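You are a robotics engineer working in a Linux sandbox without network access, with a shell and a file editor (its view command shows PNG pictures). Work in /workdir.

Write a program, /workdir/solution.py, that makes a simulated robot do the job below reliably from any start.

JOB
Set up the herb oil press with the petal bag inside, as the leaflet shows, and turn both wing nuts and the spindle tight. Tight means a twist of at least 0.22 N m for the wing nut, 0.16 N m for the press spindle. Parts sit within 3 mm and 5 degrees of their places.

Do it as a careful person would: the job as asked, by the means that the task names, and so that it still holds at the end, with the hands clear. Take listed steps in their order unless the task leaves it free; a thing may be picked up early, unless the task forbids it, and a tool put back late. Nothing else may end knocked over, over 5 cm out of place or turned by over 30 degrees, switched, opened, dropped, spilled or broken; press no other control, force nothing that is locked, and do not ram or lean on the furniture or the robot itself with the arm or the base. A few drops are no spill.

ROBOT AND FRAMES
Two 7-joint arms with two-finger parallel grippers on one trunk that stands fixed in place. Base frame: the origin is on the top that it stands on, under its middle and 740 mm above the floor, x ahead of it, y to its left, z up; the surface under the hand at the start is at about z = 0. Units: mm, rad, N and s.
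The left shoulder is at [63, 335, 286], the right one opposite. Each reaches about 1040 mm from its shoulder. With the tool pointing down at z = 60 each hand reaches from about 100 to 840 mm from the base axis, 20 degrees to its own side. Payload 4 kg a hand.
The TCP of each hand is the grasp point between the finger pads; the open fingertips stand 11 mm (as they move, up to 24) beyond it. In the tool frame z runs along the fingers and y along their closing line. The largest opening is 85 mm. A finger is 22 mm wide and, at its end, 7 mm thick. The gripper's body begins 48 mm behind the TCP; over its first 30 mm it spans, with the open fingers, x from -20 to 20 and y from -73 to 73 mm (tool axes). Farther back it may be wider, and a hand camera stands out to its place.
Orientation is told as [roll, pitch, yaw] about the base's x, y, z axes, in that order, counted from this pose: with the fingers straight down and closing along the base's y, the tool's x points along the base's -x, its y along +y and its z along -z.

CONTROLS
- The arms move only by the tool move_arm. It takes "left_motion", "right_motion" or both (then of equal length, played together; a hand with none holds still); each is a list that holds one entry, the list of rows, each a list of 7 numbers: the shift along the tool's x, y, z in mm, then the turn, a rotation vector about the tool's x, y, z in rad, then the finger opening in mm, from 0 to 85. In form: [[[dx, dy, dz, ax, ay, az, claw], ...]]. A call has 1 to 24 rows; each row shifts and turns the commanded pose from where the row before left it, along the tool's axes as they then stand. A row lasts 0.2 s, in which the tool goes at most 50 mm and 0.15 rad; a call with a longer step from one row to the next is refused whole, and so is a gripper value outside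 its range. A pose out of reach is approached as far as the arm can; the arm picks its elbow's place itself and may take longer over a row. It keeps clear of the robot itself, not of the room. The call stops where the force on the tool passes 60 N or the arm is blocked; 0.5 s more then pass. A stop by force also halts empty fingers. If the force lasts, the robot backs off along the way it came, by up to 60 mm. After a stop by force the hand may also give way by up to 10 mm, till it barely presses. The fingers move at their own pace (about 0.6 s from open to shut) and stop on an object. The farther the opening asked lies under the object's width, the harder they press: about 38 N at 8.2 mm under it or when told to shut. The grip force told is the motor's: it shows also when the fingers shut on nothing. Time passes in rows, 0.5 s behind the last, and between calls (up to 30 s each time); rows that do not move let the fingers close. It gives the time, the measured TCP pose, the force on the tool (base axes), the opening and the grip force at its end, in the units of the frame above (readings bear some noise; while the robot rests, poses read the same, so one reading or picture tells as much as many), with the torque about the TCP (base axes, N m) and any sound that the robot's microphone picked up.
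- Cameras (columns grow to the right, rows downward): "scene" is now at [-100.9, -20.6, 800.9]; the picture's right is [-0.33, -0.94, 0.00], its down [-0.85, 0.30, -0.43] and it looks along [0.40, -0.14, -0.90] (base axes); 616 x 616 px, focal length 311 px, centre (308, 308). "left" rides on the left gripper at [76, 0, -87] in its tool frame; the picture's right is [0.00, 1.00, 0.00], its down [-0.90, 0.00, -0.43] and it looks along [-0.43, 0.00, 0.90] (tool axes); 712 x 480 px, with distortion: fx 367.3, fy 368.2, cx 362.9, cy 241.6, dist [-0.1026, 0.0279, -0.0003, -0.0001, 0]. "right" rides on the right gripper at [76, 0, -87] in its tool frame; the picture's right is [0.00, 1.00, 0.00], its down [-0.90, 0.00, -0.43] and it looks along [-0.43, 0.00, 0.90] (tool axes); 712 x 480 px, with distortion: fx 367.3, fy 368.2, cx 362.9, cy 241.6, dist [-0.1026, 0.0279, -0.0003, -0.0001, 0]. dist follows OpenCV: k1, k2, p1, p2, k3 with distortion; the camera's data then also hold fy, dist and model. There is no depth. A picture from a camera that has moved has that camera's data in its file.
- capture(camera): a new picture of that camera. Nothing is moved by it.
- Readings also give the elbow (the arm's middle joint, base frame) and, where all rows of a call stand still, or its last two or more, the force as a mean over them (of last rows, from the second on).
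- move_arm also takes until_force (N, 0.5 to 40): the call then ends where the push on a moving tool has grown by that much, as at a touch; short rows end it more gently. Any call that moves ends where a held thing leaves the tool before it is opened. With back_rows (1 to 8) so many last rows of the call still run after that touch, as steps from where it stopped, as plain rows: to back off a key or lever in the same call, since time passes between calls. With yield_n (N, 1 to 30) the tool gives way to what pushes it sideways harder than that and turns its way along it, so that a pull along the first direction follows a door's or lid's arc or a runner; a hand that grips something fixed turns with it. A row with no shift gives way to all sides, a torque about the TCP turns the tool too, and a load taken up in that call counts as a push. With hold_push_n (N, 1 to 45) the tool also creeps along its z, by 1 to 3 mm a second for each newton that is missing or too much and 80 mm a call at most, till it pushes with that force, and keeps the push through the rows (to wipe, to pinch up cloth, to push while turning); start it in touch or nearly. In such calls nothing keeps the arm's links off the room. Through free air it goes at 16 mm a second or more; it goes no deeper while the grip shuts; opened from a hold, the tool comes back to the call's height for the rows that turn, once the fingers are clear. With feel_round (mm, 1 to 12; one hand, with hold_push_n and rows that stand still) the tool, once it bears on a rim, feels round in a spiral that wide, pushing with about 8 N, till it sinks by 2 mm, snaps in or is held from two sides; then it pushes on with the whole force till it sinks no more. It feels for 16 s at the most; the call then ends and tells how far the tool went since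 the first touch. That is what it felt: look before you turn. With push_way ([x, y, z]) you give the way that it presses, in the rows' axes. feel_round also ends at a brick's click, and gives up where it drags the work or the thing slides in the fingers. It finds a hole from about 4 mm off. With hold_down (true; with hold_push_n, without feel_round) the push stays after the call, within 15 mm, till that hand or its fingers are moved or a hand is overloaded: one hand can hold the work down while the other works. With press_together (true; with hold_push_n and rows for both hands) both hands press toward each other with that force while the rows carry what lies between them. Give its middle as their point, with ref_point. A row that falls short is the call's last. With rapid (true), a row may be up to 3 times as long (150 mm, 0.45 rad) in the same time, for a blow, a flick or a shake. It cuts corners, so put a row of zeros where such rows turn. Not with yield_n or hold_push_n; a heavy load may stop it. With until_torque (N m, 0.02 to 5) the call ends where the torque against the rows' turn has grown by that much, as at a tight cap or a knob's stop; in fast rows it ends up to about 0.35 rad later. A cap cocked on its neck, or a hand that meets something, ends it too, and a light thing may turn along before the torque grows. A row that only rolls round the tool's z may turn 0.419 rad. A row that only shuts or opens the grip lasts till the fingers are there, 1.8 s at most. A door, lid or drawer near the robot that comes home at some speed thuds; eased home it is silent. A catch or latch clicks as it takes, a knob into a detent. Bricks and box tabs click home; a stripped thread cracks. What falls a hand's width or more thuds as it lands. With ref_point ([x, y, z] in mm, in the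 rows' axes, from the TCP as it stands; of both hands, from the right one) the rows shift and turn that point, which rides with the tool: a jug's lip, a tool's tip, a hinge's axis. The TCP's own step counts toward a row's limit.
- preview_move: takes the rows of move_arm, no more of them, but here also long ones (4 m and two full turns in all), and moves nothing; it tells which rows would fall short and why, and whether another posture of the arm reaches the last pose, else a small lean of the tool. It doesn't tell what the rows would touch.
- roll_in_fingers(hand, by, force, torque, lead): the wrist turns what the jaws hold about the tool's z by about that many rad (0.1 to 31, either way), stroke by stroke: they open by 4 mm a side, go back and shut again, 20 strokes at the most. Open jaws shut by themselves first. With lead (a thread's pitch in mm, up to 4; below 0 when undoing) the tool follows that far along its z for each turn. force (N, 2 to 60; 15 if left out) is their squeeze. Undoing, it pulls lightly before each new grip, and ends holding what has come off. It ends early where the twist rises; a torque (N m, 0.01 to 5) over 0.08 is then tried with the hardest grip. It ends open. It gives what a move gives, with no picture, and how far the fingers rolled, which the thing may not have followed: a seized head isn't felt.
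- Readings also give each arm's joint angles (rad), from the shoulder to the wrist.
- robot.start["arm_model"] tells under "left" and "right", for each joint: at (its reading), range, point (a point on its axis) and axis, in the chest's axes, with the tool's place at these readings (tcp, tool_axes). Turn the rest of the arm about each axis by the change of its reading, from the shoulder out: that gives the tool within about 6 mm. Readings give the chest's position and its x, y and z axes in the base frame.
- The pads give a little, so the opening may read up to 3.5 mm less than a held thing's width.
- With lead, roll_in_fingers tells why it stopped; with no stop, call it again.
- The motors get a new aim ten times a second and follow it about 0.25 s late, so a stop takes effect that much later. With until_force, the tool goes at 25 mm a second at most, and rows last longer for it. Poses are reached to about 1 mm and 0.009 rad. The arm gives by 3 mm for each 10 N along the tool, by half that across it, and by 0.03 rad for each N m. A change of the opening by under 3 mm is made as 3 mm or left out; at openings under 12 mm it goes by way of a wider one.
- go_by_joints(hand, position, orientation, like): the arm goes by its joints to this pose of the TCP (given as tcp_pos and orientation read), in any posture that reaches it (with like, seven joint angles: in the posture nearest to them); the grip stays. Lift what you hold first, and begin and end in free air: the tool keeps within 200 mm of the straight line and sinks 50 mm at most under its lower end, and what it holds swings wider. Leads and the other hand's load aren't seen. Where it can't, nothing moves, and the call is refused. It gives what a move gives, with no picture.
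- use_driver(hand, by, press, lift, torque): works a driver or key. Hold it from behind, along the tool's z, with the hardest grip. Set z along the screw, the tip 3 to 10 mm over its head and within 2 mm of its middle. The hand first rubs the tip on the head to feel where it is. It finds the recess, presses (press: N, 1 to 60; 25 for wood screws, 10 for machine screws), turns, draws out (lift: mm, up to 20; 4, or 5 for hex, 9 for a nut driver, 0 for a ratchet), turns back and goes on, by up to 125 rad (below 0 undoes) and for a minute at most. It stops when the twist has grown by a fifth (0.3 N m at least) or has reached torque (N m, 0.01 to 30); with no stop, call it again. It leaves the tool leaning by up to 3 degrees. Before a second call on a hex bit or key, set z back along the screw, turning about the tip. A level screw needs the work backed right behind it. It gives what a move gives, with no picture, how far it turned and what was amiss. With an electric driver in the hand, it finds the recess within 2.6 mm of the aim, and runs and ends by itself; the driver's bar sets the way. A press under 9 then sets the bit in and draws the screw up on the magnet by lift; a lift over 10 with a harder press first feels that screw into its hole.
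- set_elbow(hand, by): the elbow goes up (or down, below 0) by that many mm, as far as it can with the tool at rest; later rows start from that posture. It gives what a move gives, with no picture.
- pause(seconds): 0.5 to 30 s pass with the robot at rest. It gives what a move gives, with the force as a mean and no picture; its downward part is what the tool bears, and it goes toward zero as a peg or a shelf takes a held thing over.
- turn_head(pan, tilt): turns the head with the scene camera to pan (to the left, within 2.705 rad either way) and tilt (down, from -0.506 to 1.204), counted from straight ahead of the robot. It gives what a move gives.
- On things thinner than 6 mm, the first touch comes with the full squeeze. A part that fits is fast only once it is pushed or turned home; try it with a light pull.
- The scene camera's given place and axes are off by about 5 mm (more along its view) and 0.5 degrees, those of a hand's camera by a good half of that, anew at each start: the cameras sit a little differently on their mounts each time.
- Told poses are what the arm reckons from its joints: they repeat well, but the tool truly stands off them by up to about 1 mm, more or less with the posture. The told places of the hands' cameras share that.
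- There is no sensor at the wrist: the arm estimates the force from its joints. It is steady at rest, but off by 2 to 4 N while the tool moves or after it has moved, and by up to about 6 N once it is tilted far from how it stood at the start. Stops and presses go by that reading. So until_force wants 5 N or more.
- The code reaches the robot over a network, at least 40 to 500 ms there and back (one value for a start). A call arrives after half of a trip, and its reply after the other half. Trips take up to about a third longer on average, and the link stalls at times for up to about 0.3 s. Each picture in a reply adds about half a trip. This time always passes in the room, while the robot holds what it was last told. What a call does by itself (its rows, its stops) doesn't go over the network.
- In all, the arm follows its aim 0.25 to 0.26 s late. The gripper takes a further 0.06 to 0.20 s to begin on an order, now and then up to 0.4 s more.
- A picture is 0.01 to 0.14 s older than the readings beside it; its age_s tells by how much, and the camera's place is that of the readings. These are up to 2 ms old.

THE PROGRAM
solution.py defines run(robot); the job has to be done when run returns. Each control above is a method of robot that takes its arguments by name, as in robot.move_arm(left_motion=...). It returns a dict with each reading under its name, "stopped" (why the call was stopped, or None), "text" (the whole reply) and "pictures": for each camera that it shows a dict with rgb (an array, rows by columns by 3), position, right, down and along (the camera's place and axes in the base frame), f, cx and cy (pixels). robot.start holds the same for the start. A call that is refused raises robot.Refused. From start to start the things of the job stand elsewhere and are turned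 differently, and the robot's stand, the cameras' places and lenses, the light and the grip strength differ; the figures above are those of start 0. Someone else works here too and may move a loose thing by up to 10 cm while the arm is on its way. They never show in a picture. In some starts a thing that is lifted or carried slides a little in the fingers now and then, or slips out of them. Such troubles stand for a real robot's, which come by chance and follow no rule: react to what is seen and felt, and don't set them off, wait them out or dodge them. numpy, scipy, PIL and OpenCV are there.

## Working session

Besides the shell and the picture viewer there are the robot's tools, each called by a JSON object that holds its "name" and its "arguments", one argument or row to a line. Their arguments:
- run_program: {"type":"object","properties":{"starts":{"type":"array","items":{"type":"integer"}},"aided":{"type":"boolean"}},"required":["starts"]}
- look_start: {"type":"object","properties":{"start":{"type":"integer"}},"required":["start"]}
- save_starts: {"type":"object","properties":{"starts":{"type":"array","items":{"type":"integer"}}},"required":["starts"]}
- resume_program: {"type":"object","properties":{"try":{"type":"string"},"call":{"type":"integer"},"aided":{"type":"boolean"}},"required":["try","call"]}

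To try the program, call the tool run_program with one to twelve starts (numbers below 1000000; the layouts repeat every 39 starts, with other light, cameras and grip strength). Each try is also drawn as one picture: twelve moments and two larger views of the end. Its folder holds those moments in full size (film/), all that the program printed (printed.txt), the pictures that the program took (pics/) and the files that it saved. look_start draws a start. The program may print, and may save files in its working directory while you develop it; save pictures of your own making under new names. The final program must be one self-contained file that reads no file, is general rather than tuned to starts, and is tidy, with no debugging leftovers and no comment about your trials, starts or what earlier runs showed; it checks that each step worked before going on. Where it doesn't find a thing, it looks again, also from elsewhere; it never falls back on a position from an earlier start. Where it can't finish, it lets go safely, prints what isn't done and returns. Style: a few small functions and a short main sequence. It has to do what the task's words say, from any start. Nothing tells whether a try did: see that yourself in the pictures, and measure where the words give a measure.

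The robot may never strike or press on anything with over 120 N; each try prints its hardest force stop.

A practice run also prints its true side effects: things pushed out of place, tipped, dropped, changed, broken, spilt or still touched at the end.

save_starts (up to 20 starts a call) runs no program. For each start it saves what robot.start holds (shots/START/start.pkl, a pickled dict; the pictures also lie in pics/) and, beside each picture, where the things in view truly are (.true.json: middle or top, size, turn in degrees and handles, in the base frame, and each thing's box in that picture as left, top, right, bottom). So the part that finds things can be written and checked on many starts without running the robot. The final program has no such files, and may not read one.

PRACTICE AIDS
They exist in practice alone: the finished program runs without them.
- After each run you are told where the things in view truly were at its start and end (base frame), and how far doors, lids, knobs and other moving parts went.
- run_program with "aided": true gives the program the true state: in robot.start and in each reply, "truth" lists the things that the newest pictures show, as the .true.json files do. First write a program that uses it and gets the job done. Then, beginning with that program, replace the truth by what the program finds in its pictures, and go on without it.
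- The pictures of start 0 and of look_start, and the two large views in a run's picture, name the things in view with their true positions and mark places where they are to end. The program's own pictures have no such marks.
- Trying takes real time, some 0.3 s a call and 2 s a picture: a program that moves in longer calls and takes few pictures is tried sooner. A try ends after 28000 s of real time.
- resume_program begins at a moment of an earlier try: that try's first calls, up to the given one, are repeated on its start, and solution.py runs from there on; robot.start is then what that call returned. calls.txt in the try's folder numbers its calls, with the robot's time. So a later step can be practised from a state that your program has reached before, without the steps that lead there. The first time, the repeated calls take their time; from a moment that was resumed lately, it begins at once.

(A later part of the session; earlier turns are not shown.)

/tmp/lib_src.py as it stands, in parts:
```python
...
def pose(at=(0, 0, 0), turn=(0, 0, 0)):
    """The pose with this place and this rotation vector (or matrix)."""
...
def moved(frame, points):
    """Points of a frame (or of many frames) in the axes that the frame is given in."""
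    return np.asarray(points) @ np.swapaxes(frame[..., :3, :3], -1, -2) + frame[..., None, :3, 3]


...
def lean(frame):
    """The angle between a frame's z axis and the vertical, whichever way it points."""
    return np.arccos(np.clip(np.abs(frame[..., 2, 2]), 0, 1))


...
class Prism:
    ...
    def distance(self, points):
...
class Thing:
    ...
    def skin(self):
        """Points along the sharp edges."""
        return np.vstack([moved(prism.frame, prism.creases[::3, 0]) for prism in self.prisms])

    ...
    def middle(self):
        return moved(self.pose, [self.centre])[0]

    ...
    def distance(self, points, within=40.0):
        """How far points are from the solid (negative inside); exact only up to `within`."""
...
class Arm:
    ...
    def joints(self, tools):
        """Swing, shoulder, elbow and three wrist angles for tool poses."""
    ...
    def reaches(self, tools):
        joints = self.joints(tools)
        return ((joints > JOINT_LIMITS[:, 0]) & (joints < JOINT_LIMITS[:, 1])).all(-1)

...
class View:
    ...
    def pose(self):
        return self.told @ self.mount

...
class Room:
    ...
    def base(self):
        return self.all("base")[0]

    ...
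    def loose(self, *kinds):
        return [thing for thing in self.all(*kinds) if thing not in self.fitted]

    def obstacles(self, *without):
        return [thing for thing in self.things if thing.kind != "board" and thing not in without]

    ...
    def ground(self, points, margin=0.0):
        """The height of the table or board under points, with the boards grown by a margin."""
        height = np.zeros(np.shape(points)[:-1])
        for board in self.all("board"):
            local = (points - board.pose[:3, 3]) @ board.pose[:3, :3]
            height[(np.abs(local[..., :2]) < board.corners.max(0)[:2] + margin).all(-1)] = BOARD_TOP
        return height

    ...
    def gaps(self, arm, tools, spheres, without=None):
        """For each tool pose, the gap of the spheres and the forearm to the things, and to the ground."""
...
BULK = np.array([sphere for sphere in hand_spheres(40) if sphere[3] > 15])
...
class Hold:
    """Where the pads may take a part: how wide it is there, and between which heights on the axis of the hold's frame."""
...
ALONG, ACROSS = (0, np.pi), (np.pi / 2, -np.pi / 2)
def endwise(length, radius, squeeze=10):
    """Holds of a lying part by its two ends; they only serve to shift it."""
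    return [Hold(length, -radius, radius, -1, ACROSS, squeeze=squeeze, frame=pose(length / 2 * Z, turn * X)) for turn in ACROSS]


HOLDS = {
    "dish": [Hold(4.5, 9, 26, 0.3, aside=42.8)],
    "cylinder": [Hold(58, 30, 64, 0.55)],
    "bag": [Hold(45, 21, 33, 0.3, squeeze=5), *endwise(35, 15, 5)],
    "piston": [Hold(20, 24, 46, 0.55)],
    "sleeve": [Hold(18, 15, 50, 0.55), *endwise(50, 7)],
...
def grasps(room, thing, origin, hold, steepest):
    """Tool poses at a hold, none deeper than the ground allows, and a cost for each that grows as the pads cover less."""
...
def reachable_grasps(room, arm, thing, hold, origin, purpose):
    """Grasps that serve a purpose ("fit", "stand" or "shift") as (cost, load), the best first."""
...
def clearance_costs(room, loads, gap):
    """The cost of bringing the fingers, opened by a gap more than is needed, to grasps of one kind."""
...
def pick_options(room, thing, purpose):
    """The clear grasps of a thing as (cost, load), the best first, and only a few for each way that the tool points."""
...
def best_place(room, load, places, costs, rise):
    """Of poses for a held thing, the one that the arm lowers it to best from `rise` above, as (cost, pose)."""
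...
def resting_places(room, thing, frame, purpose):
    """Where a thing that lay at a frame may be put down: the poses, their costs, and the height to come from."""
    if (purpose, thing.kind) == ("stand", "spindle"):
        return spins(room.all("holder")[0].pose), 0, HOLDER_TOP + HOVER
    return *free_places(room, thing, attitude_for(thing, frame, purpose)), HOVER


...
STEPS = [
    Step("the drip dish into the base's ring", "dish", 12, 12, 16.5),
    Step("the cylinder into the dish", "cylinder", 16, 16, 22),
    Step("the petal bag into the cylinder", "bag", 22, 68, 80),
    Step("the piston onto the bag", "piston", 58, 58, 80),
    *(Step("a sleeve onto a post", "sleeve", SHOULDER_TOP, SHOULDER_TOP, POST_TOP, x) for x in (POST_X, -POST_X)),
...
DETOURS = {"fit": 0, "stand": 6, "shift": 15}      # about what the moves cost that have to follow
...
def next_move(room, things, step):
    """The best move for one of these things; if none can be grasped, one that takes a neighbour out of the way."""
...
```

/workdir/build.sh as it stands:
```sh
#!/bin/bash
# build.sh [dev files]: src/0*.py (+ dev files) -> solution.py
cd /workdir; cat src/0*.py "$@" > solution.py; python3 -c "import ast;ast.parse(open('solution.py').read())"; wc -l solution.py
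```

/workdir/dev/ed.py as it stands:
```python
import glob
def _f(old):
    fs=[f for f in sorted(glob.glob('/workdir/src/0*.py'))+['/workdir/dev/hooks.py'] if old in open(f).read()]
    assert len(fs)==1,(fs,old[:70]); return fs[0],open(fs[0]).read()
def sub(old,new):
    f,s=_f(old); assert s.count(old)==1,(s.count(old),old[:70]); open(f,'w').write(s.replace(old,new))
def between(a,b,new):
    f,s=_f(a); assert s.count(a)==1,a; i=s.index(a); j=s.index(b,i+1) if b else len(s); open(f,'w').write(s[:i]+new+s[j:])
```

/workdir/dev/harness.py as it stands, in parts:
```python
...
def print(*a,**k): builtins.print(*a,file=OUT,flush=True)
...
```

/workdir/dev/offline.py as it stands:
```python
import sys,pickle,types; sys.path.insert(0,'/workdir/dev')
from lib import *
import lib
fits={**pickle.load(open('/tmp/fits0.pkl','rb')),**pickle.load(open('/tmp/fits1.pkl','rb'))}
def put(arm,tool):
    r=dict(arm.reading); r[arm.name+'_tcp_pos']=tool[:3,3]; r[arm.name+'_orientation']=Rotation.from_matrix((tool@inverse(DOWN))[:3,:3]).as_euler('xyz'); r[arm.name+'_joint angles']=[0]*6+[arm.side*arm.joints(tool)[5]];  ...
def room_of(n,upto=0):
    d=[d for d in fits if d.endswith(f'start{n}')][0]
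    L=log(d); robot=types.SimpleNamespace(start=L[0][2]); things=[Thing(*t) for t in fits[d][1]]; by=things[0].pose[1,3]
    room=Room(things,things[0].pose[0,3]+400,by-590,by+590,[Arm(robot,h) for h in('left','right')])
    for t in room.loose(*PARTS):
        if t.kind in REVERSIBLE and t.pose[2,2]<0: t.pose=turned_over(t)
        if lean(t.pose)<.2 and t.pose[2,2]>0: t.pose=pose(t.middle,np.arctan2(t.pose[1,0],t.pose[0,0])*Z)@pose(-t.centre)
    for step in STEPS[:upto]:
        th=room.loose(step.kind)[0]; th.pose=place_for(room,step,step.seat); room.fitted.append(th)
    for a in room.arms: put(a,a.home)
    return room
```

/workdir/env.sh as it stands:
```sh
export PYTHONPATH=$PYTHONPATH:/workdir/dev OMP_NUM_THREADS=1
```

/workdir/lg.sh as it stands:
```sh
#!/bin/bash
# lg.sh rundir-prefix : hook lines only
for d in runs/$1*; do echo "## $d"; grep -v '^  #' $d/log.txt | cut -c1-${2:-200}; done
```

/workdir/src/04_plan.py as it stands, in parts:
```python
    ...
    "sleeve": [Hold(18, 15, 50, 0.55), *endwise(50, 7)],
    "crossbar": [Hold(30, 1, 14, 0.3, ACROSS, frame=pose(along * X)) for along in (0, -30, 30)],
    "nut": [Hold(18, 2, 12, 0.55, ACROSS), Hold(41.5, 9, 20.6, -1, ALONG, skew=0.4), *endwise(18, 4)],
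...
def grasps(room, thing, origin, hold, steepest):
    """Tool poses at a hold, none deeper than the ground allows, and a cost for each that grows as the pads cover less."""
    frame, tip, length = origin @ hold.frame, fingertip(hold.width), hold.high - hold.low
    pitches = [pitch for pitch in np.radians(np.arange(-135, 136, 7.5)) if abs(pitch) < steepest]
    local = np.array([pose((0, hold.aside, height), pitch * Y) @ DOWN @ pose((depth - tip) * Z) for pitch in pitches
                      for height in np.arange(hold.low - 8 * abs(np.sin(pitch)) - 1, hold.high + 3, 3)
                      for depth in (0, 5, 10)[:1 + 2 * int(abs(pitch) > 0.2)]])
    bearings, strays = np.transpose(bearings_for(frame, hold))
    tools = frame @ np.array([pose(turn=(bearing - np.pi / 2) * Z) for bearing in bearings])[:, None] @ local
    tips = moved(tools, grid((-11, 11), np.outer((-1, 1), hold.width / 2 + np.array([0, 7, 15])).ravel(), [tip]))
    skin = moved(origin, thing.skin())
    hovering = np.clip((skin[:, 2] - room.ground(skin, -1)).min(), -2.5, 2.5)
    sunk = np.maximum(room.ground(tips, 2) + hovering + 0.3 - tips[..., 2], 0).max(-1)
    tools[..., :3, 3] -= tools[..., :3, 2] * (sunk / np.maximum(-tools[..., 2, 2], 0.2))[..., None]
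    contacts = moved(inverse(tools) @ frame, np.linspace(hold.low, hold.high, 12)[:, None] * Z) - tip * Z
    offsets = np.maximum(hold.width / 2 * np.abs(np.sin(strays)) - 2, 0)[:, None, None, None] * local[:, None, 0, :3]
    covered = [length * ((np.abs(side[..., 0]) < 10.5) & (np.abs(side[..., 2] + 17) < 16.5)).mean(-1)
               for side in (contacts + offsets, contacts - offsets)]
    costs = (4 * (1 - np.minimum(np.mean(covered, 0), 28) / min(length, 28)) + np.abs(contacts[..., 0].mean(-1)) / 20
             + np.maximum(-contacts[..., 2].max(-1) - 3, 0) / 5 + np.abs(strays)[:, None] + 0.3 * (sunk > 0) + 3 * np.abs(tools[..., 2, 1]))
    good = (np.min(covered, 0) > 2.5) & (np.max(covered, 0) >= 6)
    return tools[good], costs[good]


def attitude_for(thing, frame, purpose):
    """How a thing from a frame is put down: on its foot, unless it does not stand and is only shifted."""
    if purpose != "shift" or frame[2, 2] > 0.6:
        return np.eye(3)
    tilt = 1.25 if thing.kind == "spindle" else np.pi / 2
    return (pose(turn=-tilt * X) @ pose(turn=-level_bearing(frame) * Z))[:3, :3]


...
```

```bash
cd /workdir && . ./env.sh; sed -i '$d' /tmp/t12.py; sed -i '$d' /tmp/t12.py; cat >> /tmp/t12.py <<'EOF'
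            i=np.argsort(c)[::len(c)//6]; print(h.width); print(np.c_[arm.joints(t[i]),t[i,:3,2],t[i,:3,3]])
EOF
python3 /tmp/t12.py "[(5,'nut',120,0)]" 2>&1 | sed 's/np.float64//g' | cut -c1-200; python3 -c "
from offline import *
r=room_of(5); print([a.shoulder for a in r.arms],[ (t.kind,t.middle.round()) for t in r.things])"
```

```text
5 nut 120 [ 322.78 -548.74    7.73] 0.0 [('pegs', 14)] 0.0
   18 0 0 [] []
   41.5 870 0 [] []
   18 230 0 [] []
   18 24 0 [] []
   0 []
walls 638.5571367648774 -738.3026586715647 441.6973413284353
41.5
[[  -0.72    2.43    0.21    2.98    2.9     2.84   -0.17    0.2     0.97  327.41 -554.24  -10.51]
 [  -0.57    2.3     1.15   -2.12    3.01    0.75    0.25   -0.29    0.92  319.   -544.26   -8.65]
 [  -0.7     2.35    0.53    2.98    3.01    2.82   -0.08    0.1     0.99  325.18 -551.59   -5.65]
 [  -0.75    2.36    0.      2.63    2.99    2.54   -0.39    0.47    0.79  326.05 -552.63   -2.83]
 [  -0.31    2.27    1.56   -1.6     2.76    1.13    0.46   -0.54    0.71  315.34 -539.91   -9.37]
 [  -0.7     2.39    0.45    3.02    2.97   -0.29   -0.08    0.1     0.99  324.44 -550.71  -15.2 ]]
[array([ 64.5, 333.2, 285.9]), array([  60. , -335.4,  285.9])] [('base', array([ 239., -148.,   70.])), ('board', array([246., 142.,   4.])), ('board', array([ 270., -423.,    4.])), ('leaflet', array([525., -44., 132.])), ('column', array([ 60., 335., 165.])), ('column', array([  60., -335.,  165.])), ('column', array([  0.,   0., 165.])), ('pegs', array([ 253., -438.,   16.])), ('holder', array([ 357., -386.,   23.])), ('crossbar', array([ 392., -443.,   17.])), ('dish', array([189.,  99.,  24.])), ('piston', array([339., 250.,  32.])), ('bag', array([326., 175.,  28.])), ('nut', array([ 323., -549.,   18.])), ('nut', array([ 332., -453.,   19.])),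 ('cylinder', array([195., 199.,  41.])), ('spindle', array([ 295., -279.,   19.])), ('sleeve', array([ 308., -402.,   34.])), ('sleeve', array([ 197., -346.,   34.]))]
```

```bash
cd /workdir && . ./env.sh; python3 - <<'EOF'
from ed import *
sub('''for along in (0, -30, 30)],''','''for along in (0, -30, 30)] + endwise(14, 15),''')
sub('''    tilt = 1.25 if thing.kind == "spindle" else np.pi / 2
''','''    tilt = {"spindle": 1.25, "crossbar": 0.9}.get(thing.kind, np.pi / 2)      # so tilted, the crossbar tips over flat
''')
EOF
cat > /tmp/t11.py <<'EOF'
from offline import *
rng=np.random.default_rng(int(sys.argv[2]))
for kind,tilt,spin in eval(sys.argv[1]):
  for rep in range(3):
    n=rng.choice([0,1,2,3,4,5,6,9,12,14,16,18,19,21,27])
    k=[s.kind for s in STEPS].index(kind); room=room_of(n,k); step=STEPS[k]; th=room.loose(kind)[0]
    for o in room.loose(kind)[1:]: room.things.remove(o)
    while 1:
        f=pose(turn=rng.uniform(0,6.28)*Z)@pose(turn=np.radians(tilt)*X)@pose(turn=spin*Z); c=room.base.middle+(rng.uniform(-60,200),rng.uniform(-250,250),0); g=room.ground(c[None])[0]
        th.pose=pose((*c[:2],g-moved(f@pose(-th.centre),th.corners)[:,2].min()))@f@pose(-th.centre); sk=moved(th.pose,th.skin())
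        if distance(room.obstacles(th),sk).min()>15 and np.ptp(room.ground(sk,10))==0: break
    w=f'{n} {kind} {tilt} {th.middle[:2].round()}:'
    for i in range(4):
        try: m=next_move(room,[th],step)
        except Trouble as e: w+=f' !!{e}'; break
        ld=m.load; w+=f" {ld.thing.kind[:3]*(ld.thing is not th)}{m.purpose} w{ld.hold.width} {ld.arm.name[0]}{np.degrees(lean(ld.origin@ld.grasp)):.0f}>{np.degrees(lean(m.place@ld.grasp)):.0f} ({m.cost-DETOURS[m.purpose]:.0f})"
        if m.purpose=='fit' or kind=='crossbar': break
        ld.thing.pose=m.place
    print(w,flush=True)
EOF
timeout 550 python3 /tmp/t11.py "[('nut',120.6,0),('nut',180,0),('nut',90,.26),('piston',112,0)]" 1 > /tmp/o0 2>&1 & timeout 550 python3 /tmp/t11.py "[('nut',120.6,0),('crossbar',90,0),('spindle',180,0),('cylinder',90,0),('spindle',76,0)]" 2 >/tmp/o1 2>&1; wait; cat /tmp/o0 /tmp/o1
```

```text
9 nut 120.6 [216. 277.]: shift w41.5 r1>30 (20) stand w41.5 l38>52 (16) fit w18 l0>0 (4)
9 nut 120.6 [374. -57.]: shift w41.5 l16>15 (13) stand w41.5 r45>45 (14) fit w18 r0>0 (4)
9 nut 120.6 [ 251. -117.]: shift w41.5 l1>30 (15) stand w41.5 l45>45 (16) fit w18 l0>0 (4)
9 nut 180 [380. 109.]: !!the nut cannot be grasped
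18 nut 180 [247.  22.]: !!the nut cannot be grasped
21 nut 180 [311. -23.]: !!the nut cannot be grasped
0 nut 90 [ 386. -301.]: shift w18 r0>0 (11) stand w41.5 l45>45 (14) fit w18 r0>0 (5)
2 nut 90 [345. -36.]: stand w41.5 l38>52 (16) fit w18 r0>0 (8)
6 nut 90 [241. -14.]: stand w41.5 r38>52 (19) fit w18 r0>0 (5)
19 piston 112 [368. -73.]: shift w20 l15>8 (10) stand w20 l54>38 (13) fit w20 l0>0 (6)
2 piston 112 [ 350. -168.]: shift w20 r15>8 (10) fit w20 l61>30 (15)
6 piston 112 [332.  60.]: shift w20 l7>15 (10) fit w20 l61>30 (15)
19 nut 120.6 [ 391. -354.]: shift w41.5 r1>30 (14) stand w41.5 r45>45 (14) fit w18 r0>0 (5)
3 nut 120.6 [ 356. -103.]: shift w41.5 l23>7 (12) stand w41.5 l45>45 (13) fit w18 l0>0 (6)
0 nut 120.6 [310.  49.]: shift w41.5 r23>7 (9) stand w41.5 l45>45 (13) fit w18 r0>0 (5)
2 crossbar 90 [278.  91.]: !!the crossbar cannot be grasped
18 crossbar 90 [328. -90.]: shift w14 l0>38 (18)
12 crossbar 90 [334. -80.]: !!the crossbar cannot be grasped
6 spindle 180 [ 373. -216.]: shift w12 r60>48 (20) stand w45 r42>30 (8) fit w45 r0>0 (2)
3 spindle 180 [ 235. -287.]: shift w12 r60>48 (24) stand w45 l42>30 (12) fit w45 r0>0 (2)
6 spindle 180 [255.  74.]: shift w12 l60>48 (21) stand w45 r27>45 (11) fit w45 r0>0 (2)
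4 cylinder 90 [379. -67.]: stand w58 l37>53 (17) fit w58 l0>0 (4)
16 cylinder 90 [220.  50.]: stand w58 l45>45 (13) fit w58 l0>0 (4)
19 cylinder 90 [264. 100.]: fit w58 l61>30 (13)
14 spindle 76 [317. 101.]: stand w45 r38>38 (9) fit w45 r0>0 (2)
4 spindle 76 [217.  64.]: stand w45 r39>37 (10) fit w45 r0>0 (2)
0 spindle 76 [325.  24.]: stand w45 r46>30 (10) fit w45 r0>0 (2)
```

```bash
cd /workdir && . ./env.sh; cat > /tmp/t12.py <<'EOF'
from offline import *
for n,kind,tilt,spin,c in eval(sys.argv[1]):
    k=[s.kind for s in STEPS].index(kind); room=room_of(n,k); step=STEPS[k]; th=room.loose(kind)[0]
    for o in room.loose(kind)[1:]: room.things.remove(o)
    f=pose(turn=.7*Z)@pose(turn=np.radians(tilt)*X)@pose(turn=spin*Z); g=0
    th.pose=pose((*c[:2],g-moved(f@pose(-th.centre),th.corners)[:,2].min()))@f@pose(-th.centre)
    for h in HOLDS[kind]:
        t,c=grasps(room,th,th.pose,h,np.pi); r=reachable_grasps(room,room.arms[1],th,h,th.pose,'shift')
        print('  ',h.width,len(t),len(r),r and round(r[0][0],1), r and np.isfinite(np.minimum(*[clearance_costs(room,[l for _,l in r],g) for g in (16,8)])).sum())
    o=pick_options(room,th,'shift'); T=resting_places(room,th,th.pose,'shift')
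    print('  ',len(o),[(round(c,1),l.hold.width,round(np.degrees(lean(l.origin@l.grasp))),round((l.origin@l.grasp)[2,3]),round(best_place(room,l,*T)[0],1)) for c,l in o[:80:5]])
EOF
python3 /tmp/t12.py "[(21,'nut',180,0,(311,-23)),(12,'crossbar',90,0,(334,-80))]" 2>&1 | sed 's/np.float64//g'
```

```text
   18 816 0 [] []
   41.5 420 0 [] []
   18 0 0 [] []
   18 0 0 [] []
   0 []
   30 0 0 [] []
   30 0 0 [] []
   30 0 0 [] []
   14 1914 0 [] []
   14 1722 87 7.1 87
   187 [((7.1), 14, 0, 26, (inf)), ((7.6), 14, 15, 29, (inf)), ((8.0), 14, 15, 27, (inf)), ((8.1), 14, 15, 27, (inf)), ((8.1), 14, 15, 27, (inf)), ((8.2), 14, 15, 27, (inf)), ((8.4), 14, 15, 32, (inf)), ((8.6), 14, 23, 29, (inf)), ((8.6), 14, 8, 26, (inf)), ((8.7), 14, 8, 26, (inf)), ((8.8), 14, 23, 27, (inf)), ((8.9), 14, 0, 38, (16.3)), ((9.0), 14, 23, 30, (inf)), ((9.1), 14, 15, 40, (16.2)), ((9.1), 14, 23, 35, (16.5)), ((9.2), 14, 15, 27, (inf))]
```

```bash
cd /workdir && . ./env.sh; python3 - <<'EOF'
from ed import *
sub('''    "crossbar": [Hold(30, 1, 14, 0.3, ACROSS, frame=pose(along * X)) for along in (0, -30, 30)] + endwise(14, 15),''','''    "crossbar": [*(Hold(30, 1, 14, 0.3, ACROSS, frame=pose(along * X)) for along in (0, -30, 30)),
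                 *(replace(hold, low=4) for hold in endwise(14, 15))],''')
EOF
cat >> /tmp/t12.py <<'EOF'
    t,c=grasps(room,th,th.pose,HOLDS[kind][1],np.pi)
    if len(t): print(np.unique(t[:,2,2].round(2)), room.base.middle); t=t[t[:,2,2]<-.3]; print(room.arms[1].reaches(t).sum(), np.array(room.gaps(room.arms[1],t,BULK,th)).T[::10])
EOF
python3 /tmp/t12.py "[(21,'nut',180,0,(311,-23)),(12,'crossbar',90,0,(334,-80))]" 2>&1 | sed 's/np.float64//g' | cut -c1-250 | head -30
```

```text
   18 816 0 [] []
   41.5 420 0 [] []
   18 0 0 [] []
   18 0 0 [] []
   0 []
[-0.38 -0.26 -0.13  0.    0.13  0.26  0.38  0.5   0.61  0.71  0.79  0.87  0.92  0.97  0.99  1.  ] [ 237.83 -149.76   70.  ]
4 [[ 25. -46.]]
   30 0 0 [] []
   30 0 0 [] []
   30 0 0 [] []
   14 564 0 [] []
   14 1036 35 7.0 35
   135 [((7.0), 14, 0, 42, (16.3)), ((7.4), 14, 15, 39, (16.2)), ((7.7), 14, 8, 44, (16.1)), ((8.0), 14, 23, 43, (16.4)), ((8.2), 14, 0, 42, (13.0)), ((8.3), 14, 15, 41, (14.1)), ((8.6), 14, 15, 41, (14.8)), ((8.7), 14, 8, 47, (16.1)), ((8.7), 14, 15
```

```bash
cd /workdir && . ./env.sh; python3 - <<'EOF'
from ed import *
sub("np.radians(np.arange(-135, 136, 7.5))","np.radians(np.arange(-180, 180, 7.5))")
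sub('''    tilt = {"spindle": 1.25, "crossbar": 0.9}.get(thing.kind, np.pi / 2)      # so tilted, the crossbar tips over flat
''','''    tilt = {"spindle": 1.25, "crossbar": 0.9}.get(thing.kind, np.pi / 2)      # so tilted, the crossbar tips over flat
    tilt = max(tilt, np.arccos(max(frame[2, 2], -1)) - 0.95)
''')
EOF
timeout 550 python3 /tmp/t11.py "[('nut',180,0)]" 1 > /tmp/o0 2>&1 & timeout 550 python3 /tmp/t11.py "[('crossbar',90,0),('spindle',180,0)]" 2 >/tmp/o1 2>&1; wait; cat /tmp/o0 /tmp/o1; ./build.sh dev/hooks.py
```

```text
9 nut 180 [216. 277.]: !!the nut cannot be grasped
9 nut 180 [374. -57.]: spishift w45 r4>3 (9) shift w41.5 l23>32 (34) shift w41.5 r9>45 (17) stand w41.5 l38>52 (15)
9 nut 180 [ 251. -117.]: spishift w45 r4>3 (9) shift w41.5 l30>24 (32) shift w41.5 r9>45 (17) stand w41.5 l38>52 (15)
19 crossbar 90 [ 341. -207.]: shift w14 r8>39 (20)
3 crossbar 90 [327. 182.]: shift w14 l8>39 (19)
19 crossbar 90 [258.  73.]: shift w14 l8>39 (17)
16 spindle 180 [335.  59.]: shift w12 l15>39 (15) shift w45 l51>3 (10) stand w45 r34>38 (8) fit w45 r0>0 (2)
19 spindle 180 [ 351. -127.]: shift w12 r38>23 (17) shift w45 l51>3 (10) stand w45 r27>45 (12) fit w45 r0>0 (2)
21 spindle 180 [ 342. -156.]: shift w12 r45>9 (14) stand w45 r58>68 (17) fit w45 r0>0 (2)
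1684 solution.py
```

{"name": "run_program", "arguments": {
  "starts": [4,27,22,23],
  "aided": true
}}

```text
start 4: the program ran to its end; ended at 1532 s after 653 calls; force stops 0; side effects: none; picture: runs/022_start4/film.png
truly, at the start (base frame, mm): press base middle [238.0, -148.0, 70.0], turned -90.0 degrees; drip dish middle [209.0, 107.0, 22.0], turned -82.0 degrees; perforated cylinder middle [377.0, 260.0, 41.0], turned 104.0 degrees; petal bag middle [350.0, 143.0, 27.0], turned -111.0 degrees; wooden piston middle [296.0, 215.0, 32.0], turned -78.0 degrees; crossbar middle [273.0, -508.0, 24.0], turned 0.0 degrees; spacer sleeve middle [287.0, -580.0, 9.0], turned 0.0 degrees; spacer sleeve middle [451.0, -411.0, 9.0], turned -93.0 degrees; wing nut middle [281.0, -451.0, 18.0], turned 33.0 degrees; press spindle middle [384.0, -371.0, 25.0], turned -104.0 degrees; press leaflet middle [533.0, -165.0, 133.0], turned -89.0 degrees; screw board middle [273.0, -428.0, 19.0], turned -90.0 degrees; dish board middle [263.0, 155.0, 5.0], turned -82.0 degrees
truly, at the end (base frame, mm): press base middle [238.0, -148.0, 70.0], turned -90.0 degrees; drip dish middle [239.0, -148.0, 25.0], turned -38.0 degrees; perforated cylinder middle [239.0, -148.0, 48.0], turned 48.0 degrees; wooden piston middle [238.0, -148.0, 81.0], turned -110.0 degrees; crossbar middle [239.0, -147.0, 117.0], turned 90.0 degrees; spacer sleeve middle [239.0, -219.0, 85.0], turned 84.0 degrees; spacer sleeve middle [239.0, -78.0, 85.0], turned -140.0 degrees; wing nut middle [238.0, -218.0, 136.0], turned -99.0 degrees; wing nut middle [238.0, -78.0, 136.0], turned -1.0 degrees; press spindle middle [239.0, -147.0, 147.0], turned -138.0 degrees; desk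 fan plug middle [636.0, 560.0, 290.0], turned -90.0 degrees; desk fan cord middle [371.0, 603.0, 171.0]; press leaflet middle [533.0, -165.0, 133.0], turned -89.0 degrees
The press is set up; both wing nuts and the spindle are tight.

start 27: the program ran to its end; ended at 857 s after 300 calls; force stops 0; side effects: none; picture: runs/022_start27/film.png
truly, at the start (base frame, mm): press base middle [326.0, 46.0, 70.0], turned -6.0 degrees; drip dish middle [281.0, 297.0, 22.0], turned -90.0 degrees; perforated cylinder middle [384.0, 394.0, 41.0], turned -6.0 degrees; petal bag middle [465.0, 496.0, 23.0], turned -5.0 degrees; wooden piston middle [402.0, 270.0, 32.0], turned -70.0 degrees; crossbar middle [373.0, -308.0, 24.0], turned 0.0 degrees; spacer sleeve middle [387.0, -270.0, 34.0], turned -178.0 degrees; spacer sleeve middle [402.0, -123.0, 34.0], turned -179.0 degrees; wing nut middle [436.0, -259.0, 18.0], turned 103.0 degrees; wing nut middle [419.0, -166.0, 18.0], turned 163.0 degrees; press spindle middle [483.0, -100.0, 21.0], turned 85.0 degrees; dish board middle [341.0, 337.0, 5.0], turned -90.0 degrees; press leaflet middle [631.0, 12.0, 133.0], turned -90.0 degrees; screw board middle [373.0, -228.0, 19.0], turned -90.0 degrees
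truly, at the end (base frame, mm): press base middle [326.0, 46.0, 70.0], turned -6.0 degrees; drip dish middle [326.0, 45.0, 25.0], turned -99.0 degrees; perforated cylinder middle [327.0, 46.0, 48.0], turned -84.0 degrees; petal bag middle [329.0, 46.0, 40.0], turned -80.0 degrees; wooden piston middle [402.0, 270.0, 32.0], turned -70.0 degrees; crossbar middle [373.0, -308.0, 24.0], turned 0.0 degrees; spacer sleeve middle [387.0, -270.0, 34.0], turned -178.0 degrees; spacer sleeve middle [402.0, -123.0, 34.0], turned -179.0 degrees; wing nut middle [436.0, -259.0, 18.0], turned 103.0 degrees; wing nut middle [419.0, -166.0, 18.0], turned 163.0 degrees; press spindle middle [483.0, -100.0, 21.0], turned 85.0 degrees
Stopped because the bag cannot be grasped. Not done: the petal bag into the cylinder; the piston onto the bag; a sleeve onto a post; a sleeve onto a post; the crossbar onto the sleeves; a wing nut onto a post, tight; a wing nut onto a post, tight; the spindle into the crossbar, tight.

start 22: the program ran to its end; ended at 723 s after 376 calls; force stops 0; side effects: none; picture: runs/022_start22/film.png
truly, at the start (base frame, mm): press base middle [238.0, -148.0, 70.0], turned -90.0 degrees; drip dish middle [199.0, 80.0, 22.0], turned -80.0 degrees; perforated cylinder middle [263.0, 264.0, 39.0], turned -90.0 degrees; petal bag middle [327.0, 185.0, 27.0], turned 83.0 degrees; wooden piston middle [354.0, 14.0, 30.0], turned 165.0 degrees; crossbar middle [349.0, -548.0, 13.0], turned 178.0 degrees; spacer sleeve middle [370.0, -446.0, 34.0], turned -152.0 degrees; spacer sleeve middle [333.0, -449.0, 34.0], turned 19.0 degrees; wing nut middle [189.0, -414.0, 21.0], turned -2.0 degrees; wing nut middle [362.0, -324.0, 18.0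], turned -7.0 degrees; press spindle middle [361.0, -380.0, 51.0], turned 178.0 degrees; press leaflet middle [528.0, -148.0, 133.0], turned -90.0 degrees; screw board middle [274.0, -417.0, 19.0], turned -92.0 degrees
truly, at the end (base frame, mm): press base middle [238.0, -148.0, 70.0], turned -90.0 degrees; drip dish middle [238.0, -147.0, 25.0], turned -20.0 degrees; perforated cylinder middle [237.0, -146.0, 48.0], turned 167.0 degrees; wooden piston middle [237.0, -146.0, 81.0], turned 108.0 degrees; crossbar middle [349.0, -548.0, 13.0], turned 178.0 degrees; spacer sleeve middle [238.0, -78.0, 86.0], turned -82.0 degrees; spacer sleeve middle [238.0, -218.0, 86.0], turned 127.0 degrees; wing nut middle [189.0, -414.0, 21.0], turned -2.0 degrees; wing nut middle [364.0, -324.0, 18.0], turned -7.0 degrees; press spindle middle [361.0, -380.0, 51.0], turned 178.0 degrees; desk fan plug middle [636.0, 560.0, 290.0], turned -90.0 degrees; desk fan cord middle [371.0, 603.0, 171.0]; press leaflet middle [528.0, -148.0, 133.0], turned -90.0 degrees
Stopped because the crossbar cannot be grasped. Not done: the crossbar onto the sleeves; a wing nut onto a post, tight; a wing nut onto a post, tight; the spindle into the crossbar, tight.

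start 23: the program ran to its end; ended at 1643 s after 716 calls; force stops 0; side effects: none; picture: runs/022_start23/film.png
truly, at the start (base frame, mm): press base middle [238.0, -48.0, 70.0], turned -90.0 degrees; drip dish middle [198.0, 194.0, 22.0], turned -91.0 degrees; perforated cylinder middle [209.0, 294.0, 41.0], turned -91.0 degrees; petal bag middle [368.0, 79.0, 23.0], turned 52.0 degrees; wooden piston middle [338.0, 281.0, 32.0], turned -174.0 degrees; crossbar middle [378.0, -435.0, 16.0], turned -156.0 degrees; spacer sleeve middle [388.0, -183.0, 9.0], turned 179.0 degrees; spacer sleeve middle [311.0, -182.0, 9.0], turned 0.0 degrees; wing nut middle [300.0, -330.0, 18.0], turned -89.0 degrees; wing nut middle [320.0, -248.0, 18.0], turned 78.0 degrees; press spindle middle [349.0, -351.0, 25.0], turned 179.0 degrees; press leaflet middle [528.0, -48.0, 133.0], turned -90.0 degrees; screw board middle [273.0, -328.0, 19.0], turned -90.0 degrees; dish board middle [258.0, 233.0, 5.0], turned -91.0 degrees
truly, at the end (base frame, mm): press base middle [238.0, -48.0, 70.0], turned -90.0 degrees; drip dish middle [238.0, -48.0, 25.0], turned -20.0 degrees; perforated cylinder middle [238.0, -47.0, 48.0], turned -92.0 degrees; wooden piston middle [237.0, -47.0, 81.0], turned 137.0 degrees; crossbar middle [238.0, -48.0, 117.0], turned -90.0 degrees; spacer sleeve middle [237.0, -118.0, 85.0], turned -11.0 degrees; spacer sleeve middle [238.0, 22.0, 85.0], turned -13.0 degrees; wing nut middle [238.0, 22.0, 136.0], turned 13.0 degrees; wing nut middle [238.0, -118.0, 136.0], turned 51.0 degrees; press spindle middle [238.0, -48.0, 147.0], turned -17.0 degrees; desk fan plug middle [636.0, 660.0, 290.0], turned -90.0 degrees
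The press is set up; both wing nuts and the spindle are tight.
```

```bash
cd /workdir && ./lg.sh 022 150 | grep "^##\|TROU\|SLID\|====\|put_aside\|turn_\|twist" | cut -c1-140
```

```text
## runs/022_start22
carry_out #61 ==== dish done t=126.2 real=149 [5s]
check_grasp #77 [ 241. -147.   85.] err[ 1.1 -0.1 -1.2] t1/2 sup 0.83 SLID [ 1.9 -0.  -1.3] [0.  1.3 0. ] [0s]
carry_out #84 ==== cylinder done t=166.0 real=215 [9s]
carry_out #105 ==== bag done t=200.9 real=264 [7s]
carry_out #129 ==== piston done t=249.9 real=341 [13s]
carry_out #161 ==== sleeve done t=294.5 real=415 [5s]
check_grasp #180 [240. -78. 173.] err[-0.1 -0.1 -0.5] t0/0 sup 0.88 SLID [ 1.9 -0.  -0. ] [-0. -0.  0.] [0s]
carry_out #187 ==== sleeve done t=334.9 real=481 [7s]
TROUBLE #187: the crossbar cannot be grasped @ next_move < bring < advance < carry_out
TROUBLE #220: the crossbar cannot be grasped @ next_move < bring < advance < carry_out
TROUBLE #251: the crossbar cannot be grasped @ next_move < bring < advance < carry_out
TROUBLE #280: the crossbar cannot be grasped @ next_move < bring < advance < carry_out
TROUBLE #309: the crossbar cannot be grasped @ next_move < bring < advance < carry_out
TROUBLE #338: the crossbar cannot be grasped @ next_move < bring < advance < carry_out
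TROUBLE #369: the crossbar cannot be grasped @ next_move < bring < advance < carry_out
## runs/022_start23
carry_out #65 ==== dish done t=140.0 real=166 [6s]
carry_out #87 ==== cylinder done t=175.4 real=224 [6s]
carry_out #136 ==== bag done t=256.8 real=341 [13s]
carry_out #158 ==== piston done t=290.2 real=396 [5s]
check_grasp #175 [ 361. -103.   53.] err[-0.6  0.7 -0.8] t0/0 sup 0.91 SLID [2.2 0.  0.1] [0. 0. 0.] [0s]
carry_out #216 ==== sleeve done t=426.3 real=615 [54s]
TROUBLE #225: something is in the way of the sleeve @ pick < bring < advance < carry_out
carry_out #308 ==== sleeve done t=635.5 real=966 [66s]
carry_out #331 ==== crossbar done t=669.9 real=1030 [3s]
check_grasp #346 [ 451. -438.   37.] err[ 0.9 -3.6 -2.9] t90/89 sup 0.63 SLID [ 3.5 -0.  -1.4] [-0. -0. -0.] [0s]
TROUBLE #364: the fingers did not get the nut @ pick < bring < advance < carry_out
twist_rises #522 False calls 16 T -0.07 [0s]
twist_rises #540 True calls 5 T 0.46 [0s]
turn_nut #541 calls 51 [0s]
carry_out #543 ==== nut done t=1184.0 real=1775 [160s]
check_grasp #582 [ 360. -162.   37.] err[-0.1  0.5 -1.3] t0/1 sup 0.84 SLID [ 4.6  0.  -1. ] [-0.  0. -0.] [0s]
twist_rises #648 True calls 4 T 0.55 [0s]
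turn_nut #649 calls 33 [0s]
carry_out #651 ==== nut done t=1429.6 real=2087 [46s]
turn_spindle #707 calls 2 [0s]
carry_out #709 ==== spindle done t=1634.9 real=2296 [12s]
## runs/022_start27
carry_out #62 ==== dish done t=148.4 real=165 [4s]
carry_out #85 ==== cylinder done t=192.3 real=231 [7s]
TROUBLE #113: the bag cannot be grasped @ next_move < bring < advance < carry_out
TROUBLE #144: the bag cannot be grasped @ next_move < bring < advance < carry_out
TROUBLE #174: the bag cannot be grasped @ next_move < bring < advance < carry_out
TROUBLE #204: the bag cannot be grasped @ next_move < bring < advance < carry_out
TROUBLE #234: the bag cannot be grasped @ next_move < bring < advance < carry_out
TROUBLE #263: the bag cannot be grasped @ next_move < bring < advance < carry_out
TROUBLE #293: the bag cannot be grasped @ next_move < bring < advance < carry_out
## runs/022_start4
carry_out #56 ==== dish done t=120.7 real=127 [5s]
carry_out #81 ==== cylinder done t=165.3 real=193 [7s]
carry_out #103 ==== bag done t=204.4 real=246 [7s]
TROUBLE #117: the left arm did not get through: stopped in row 9 (left hand): the held thing left the tool; the commanded pose is now the me
check_grasp #160 [ 239. -148.  128.] err[ 1.  -0.2 -0.2] t0/0 sup 0.89 SLID [-0.7  0.  -5.4] [-0. -0.  0.] [0s]
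carry_out #169 ==== piston done t=333.9 real=423 [18s]
check_grasp #205 [ 362. -233.   58.] err[ 1.1 -1.3  1.7] t0/179 sup 0.92 SLID [0.3 0.  3.3] [-0.  0. -0.] [0s]
carry_out #243 ==== sleeve done t=511.7 real=725 [68s]
TROUBLE #256: the fingers did not get the sleeve @ pick < bring < advance < carry_out
carry_out #352 ==== sleeve done t=761.7 real=1137 [58s]
check_grasp #366 [ 241. -149.  179.] err[-0.3  0.5  0.7] t0/1 sup 0.93 SLID [ 1.4 -0.   0.8] [ 0.  0. -0.] [0s]
carry_out #383 ==== crossbar done t=810.7 real=1212 [4s]
twist_rises #446 True calls 6 T 0.53 [0s]
turn_nut #447 calls 35 [0s]
carry_out #449 ==== nut done t=964.9 real=1420 [2s]
TROUBLE #457: the right arm did not get through: it fell short @ follow < go < pick < bring < advance < carry_out
TROUBLE #500: the right arm did not get through: stopped in row 18 (right hand): the held thing left the tool; the commanded pose is now the
twist_rises #585 True calls 3 T 0.56 [0s]
turn_nut #586 calls 32 [0s]
carry_out #588 ==== nut done t=1298.0 real=1840 [36s]
check_grasp #610 [ 359. -390.  109.] err[-1.  -0.5 -0.7] t0/1 sup 0.63 SLID [ 1.6 -0.   0.1] [-0.  0. -0.] [0s]
turn_spindle #644 calls 2 [0s]
carry_out #646 ==== spindle done t=1522.0 real=2114 [17s]
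```

View /workdir/runs/022_start4/film.png

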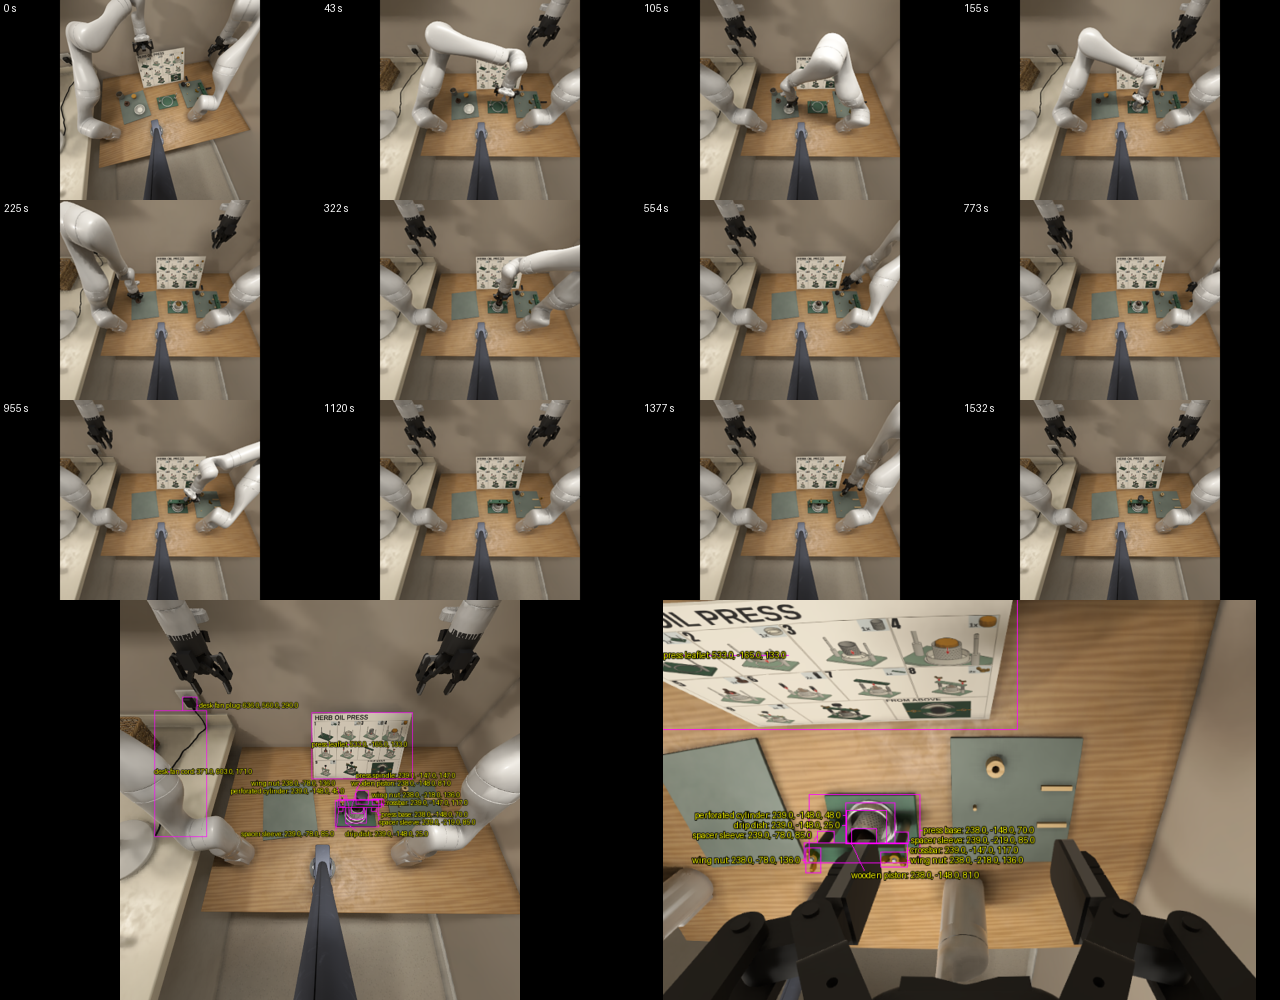

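```bash
cd /workdir; ./lg.sh 022_start27 170 | sed -n '/#85/,/#144/p' | cut -c1-170; ./lg.sh 022_start22 250 | grep "get_ready\|look_again" | head -3; cat dev/replay.py
```

```text
sight_base #85 [326.  45.  70.] err[ 0.2 -0.9 -0.1] t0/0 by [ 0.1 -0.2  0.1] sup 0.85 [0s]
confirm #85 [326.  45.  48.] err[ 0.5 -0.8 -0.2] t0/0 local [0.2 0.2 0. ] [0s]
carry_out #85 ==== cylinder done t=192.3 real=231 [7s]
next_move #85 bag fit 11 left w45/61 tilt 65>15 to [326.  45.  68.] [1s]
inspect #90 bag [466. 496.  23.] err[ 0.9 -0.2 -0.3] t80/100 moved 1.5 sup 0.63 [1s]
next_move #90 bag fit 13 left w45/61 tilt 65>15 to [326.  45.  68.] [1s]
pick #97 op 42.9 [466. 497.  67.] err[ 0.6  0.1 -0.2] t79/100 [0s]
check_grasp #100 [327.  44. 129.] err[ 0.2 -0.5 -0.1] t0/179 sup 0.62 [0s]
sight_base #100 [326.  45.  70.] err[ 0.2 -1.  -0. ] t0/0 by [-0.  -0.1  0.1] sup 0.79 [0s]
lower #104 calls 4 off [-0.3 -0.2 -4.1] F[-1.2  0.4  0.1] [326.  45.  82.] err[ 0.1 -0.1 -0.1] t0/179 [0s]
sight_base #107 [326.  45.  70.] err[ 0.2 -1.  -0. ] t0/0 by [-0.  0. -0.] sup 0.77 [0s]
inspect #113 bag [330.  45.  41.] err[ 0.5 -0.8  0.7] t10/180 moved 3.2 sup 0.54 [1s]
confirm #113 [330.  45.  41.] err[ 0.5 -0.8  0.7] t10/180 local [ 0.1 -0.2  1. ] [1s]
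TROUBLE #113: the bag cannot be grasped @ next_move < bring < advance < carry_out
find_base #122 [326.  45.  70.] err[-0.1 -1.  -0. ] t0/0 [0s]
look_again #144 cro[ 374 -308   24] pis[402 270  32] bag[330  45  41] nut[ 437 -259   18] nut[ 420 -166   18] spi[484 -98  19] sle[ 403 -123   34] sle[ 388 -270   34] [2s
get_ready #40 cro[ 350 -548   12] dis[200  80  24] pis[354  15  29] bag[327 186  27] nut[ 363 -323   19] nut[ 190 -413   19] cyl[263 265  39] spi[ 361 -380   51] sle[ 334 -448   34] sle[ 371 -446   34] mounts [array([ 2.4,  2.1, -5.8, -0. , -0.4, -0.
look_again #220 cro[ 350 -548   12] nut[ 363 -323   19] nut[ 190 -413   19] spi[ 361 -380   51] [1s]
look_again #251 cro[ 350 -548   12] nut[ 363 -323   19] nut[ 190 -413   19] spi[ 361 -380   51] [1s]
"""dev: pictures and room states of a hooked run"""
import sys,pickle,types,glob; sys.path.insert(0,'/workdir/dev')
from lib import *
def state(d,n):
    f=[f for f in sorted(glob.glob(d+'/state_*.pkl')) if int(f[-8:-4])<=n][-1]; S=pickle.load(open(f,'rb'))
    robot=types.SimpleNamespace(start=S['start']); things=[Thing(k,p) for k,p,_ in S['things']]
    room=Room(things,*S['walls'],[Arm(robot,h) for h in('left','right')],[t for t,s in zip(things,S['things']) if s[2]])
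    L=log(d); last=[r for _,_,r in L[:n+1] if 'time_s' in r and 'left_tcp_pos' in r][-1]
    for a,m,o in zip(room.arms,S['mounts'],S['openings']): a.mount=m; a.reading=last; a.opening=o
    return room,STEPS[S['step']]
_cache={}
def view(d,n,room):
    """the view of call n (a capture)"""
    if d not in _cache: _cache[d]=log(d)
    L=_cache[d]; caps=[i for i,l in enumerate(L) if l[0]=='capture']; assert n in caps,[c for c in caps if abs(c-n)<9]
    files=[f for f in sorted(glob.glob(d+'/pics/*.png'),key=lambda f:int(f.split('/')[-1].split('_')[0])) if '/000_' not in f]
    cam=L[n][1]['camera']; p=dict(L[n][2]['pictures'][cam]); p['rgb']=cv2.imread(files[caps.index(n)])[...,::-1].copy()
    if cam=='scene': return View(p)
    r=[r for _,_,r in L[:n] if 'left_tcp_pos' in r][-1]; a=[a for a in room.arms if a.name==cam][0]
    v=View(p,a.mount,hand_model(tool_of(r,cam),r[cam+'_opening'])); v.truth=L[n][2].get('truth'); v.tool=tool_of(r,cam); return v
def captures(d,a,b):
    if d not in _cache: _cache[d]=log(d)
    return [i for i,l in enumerate(_cache[d]) if l[0]=='capture' and a<=i<=b]
```

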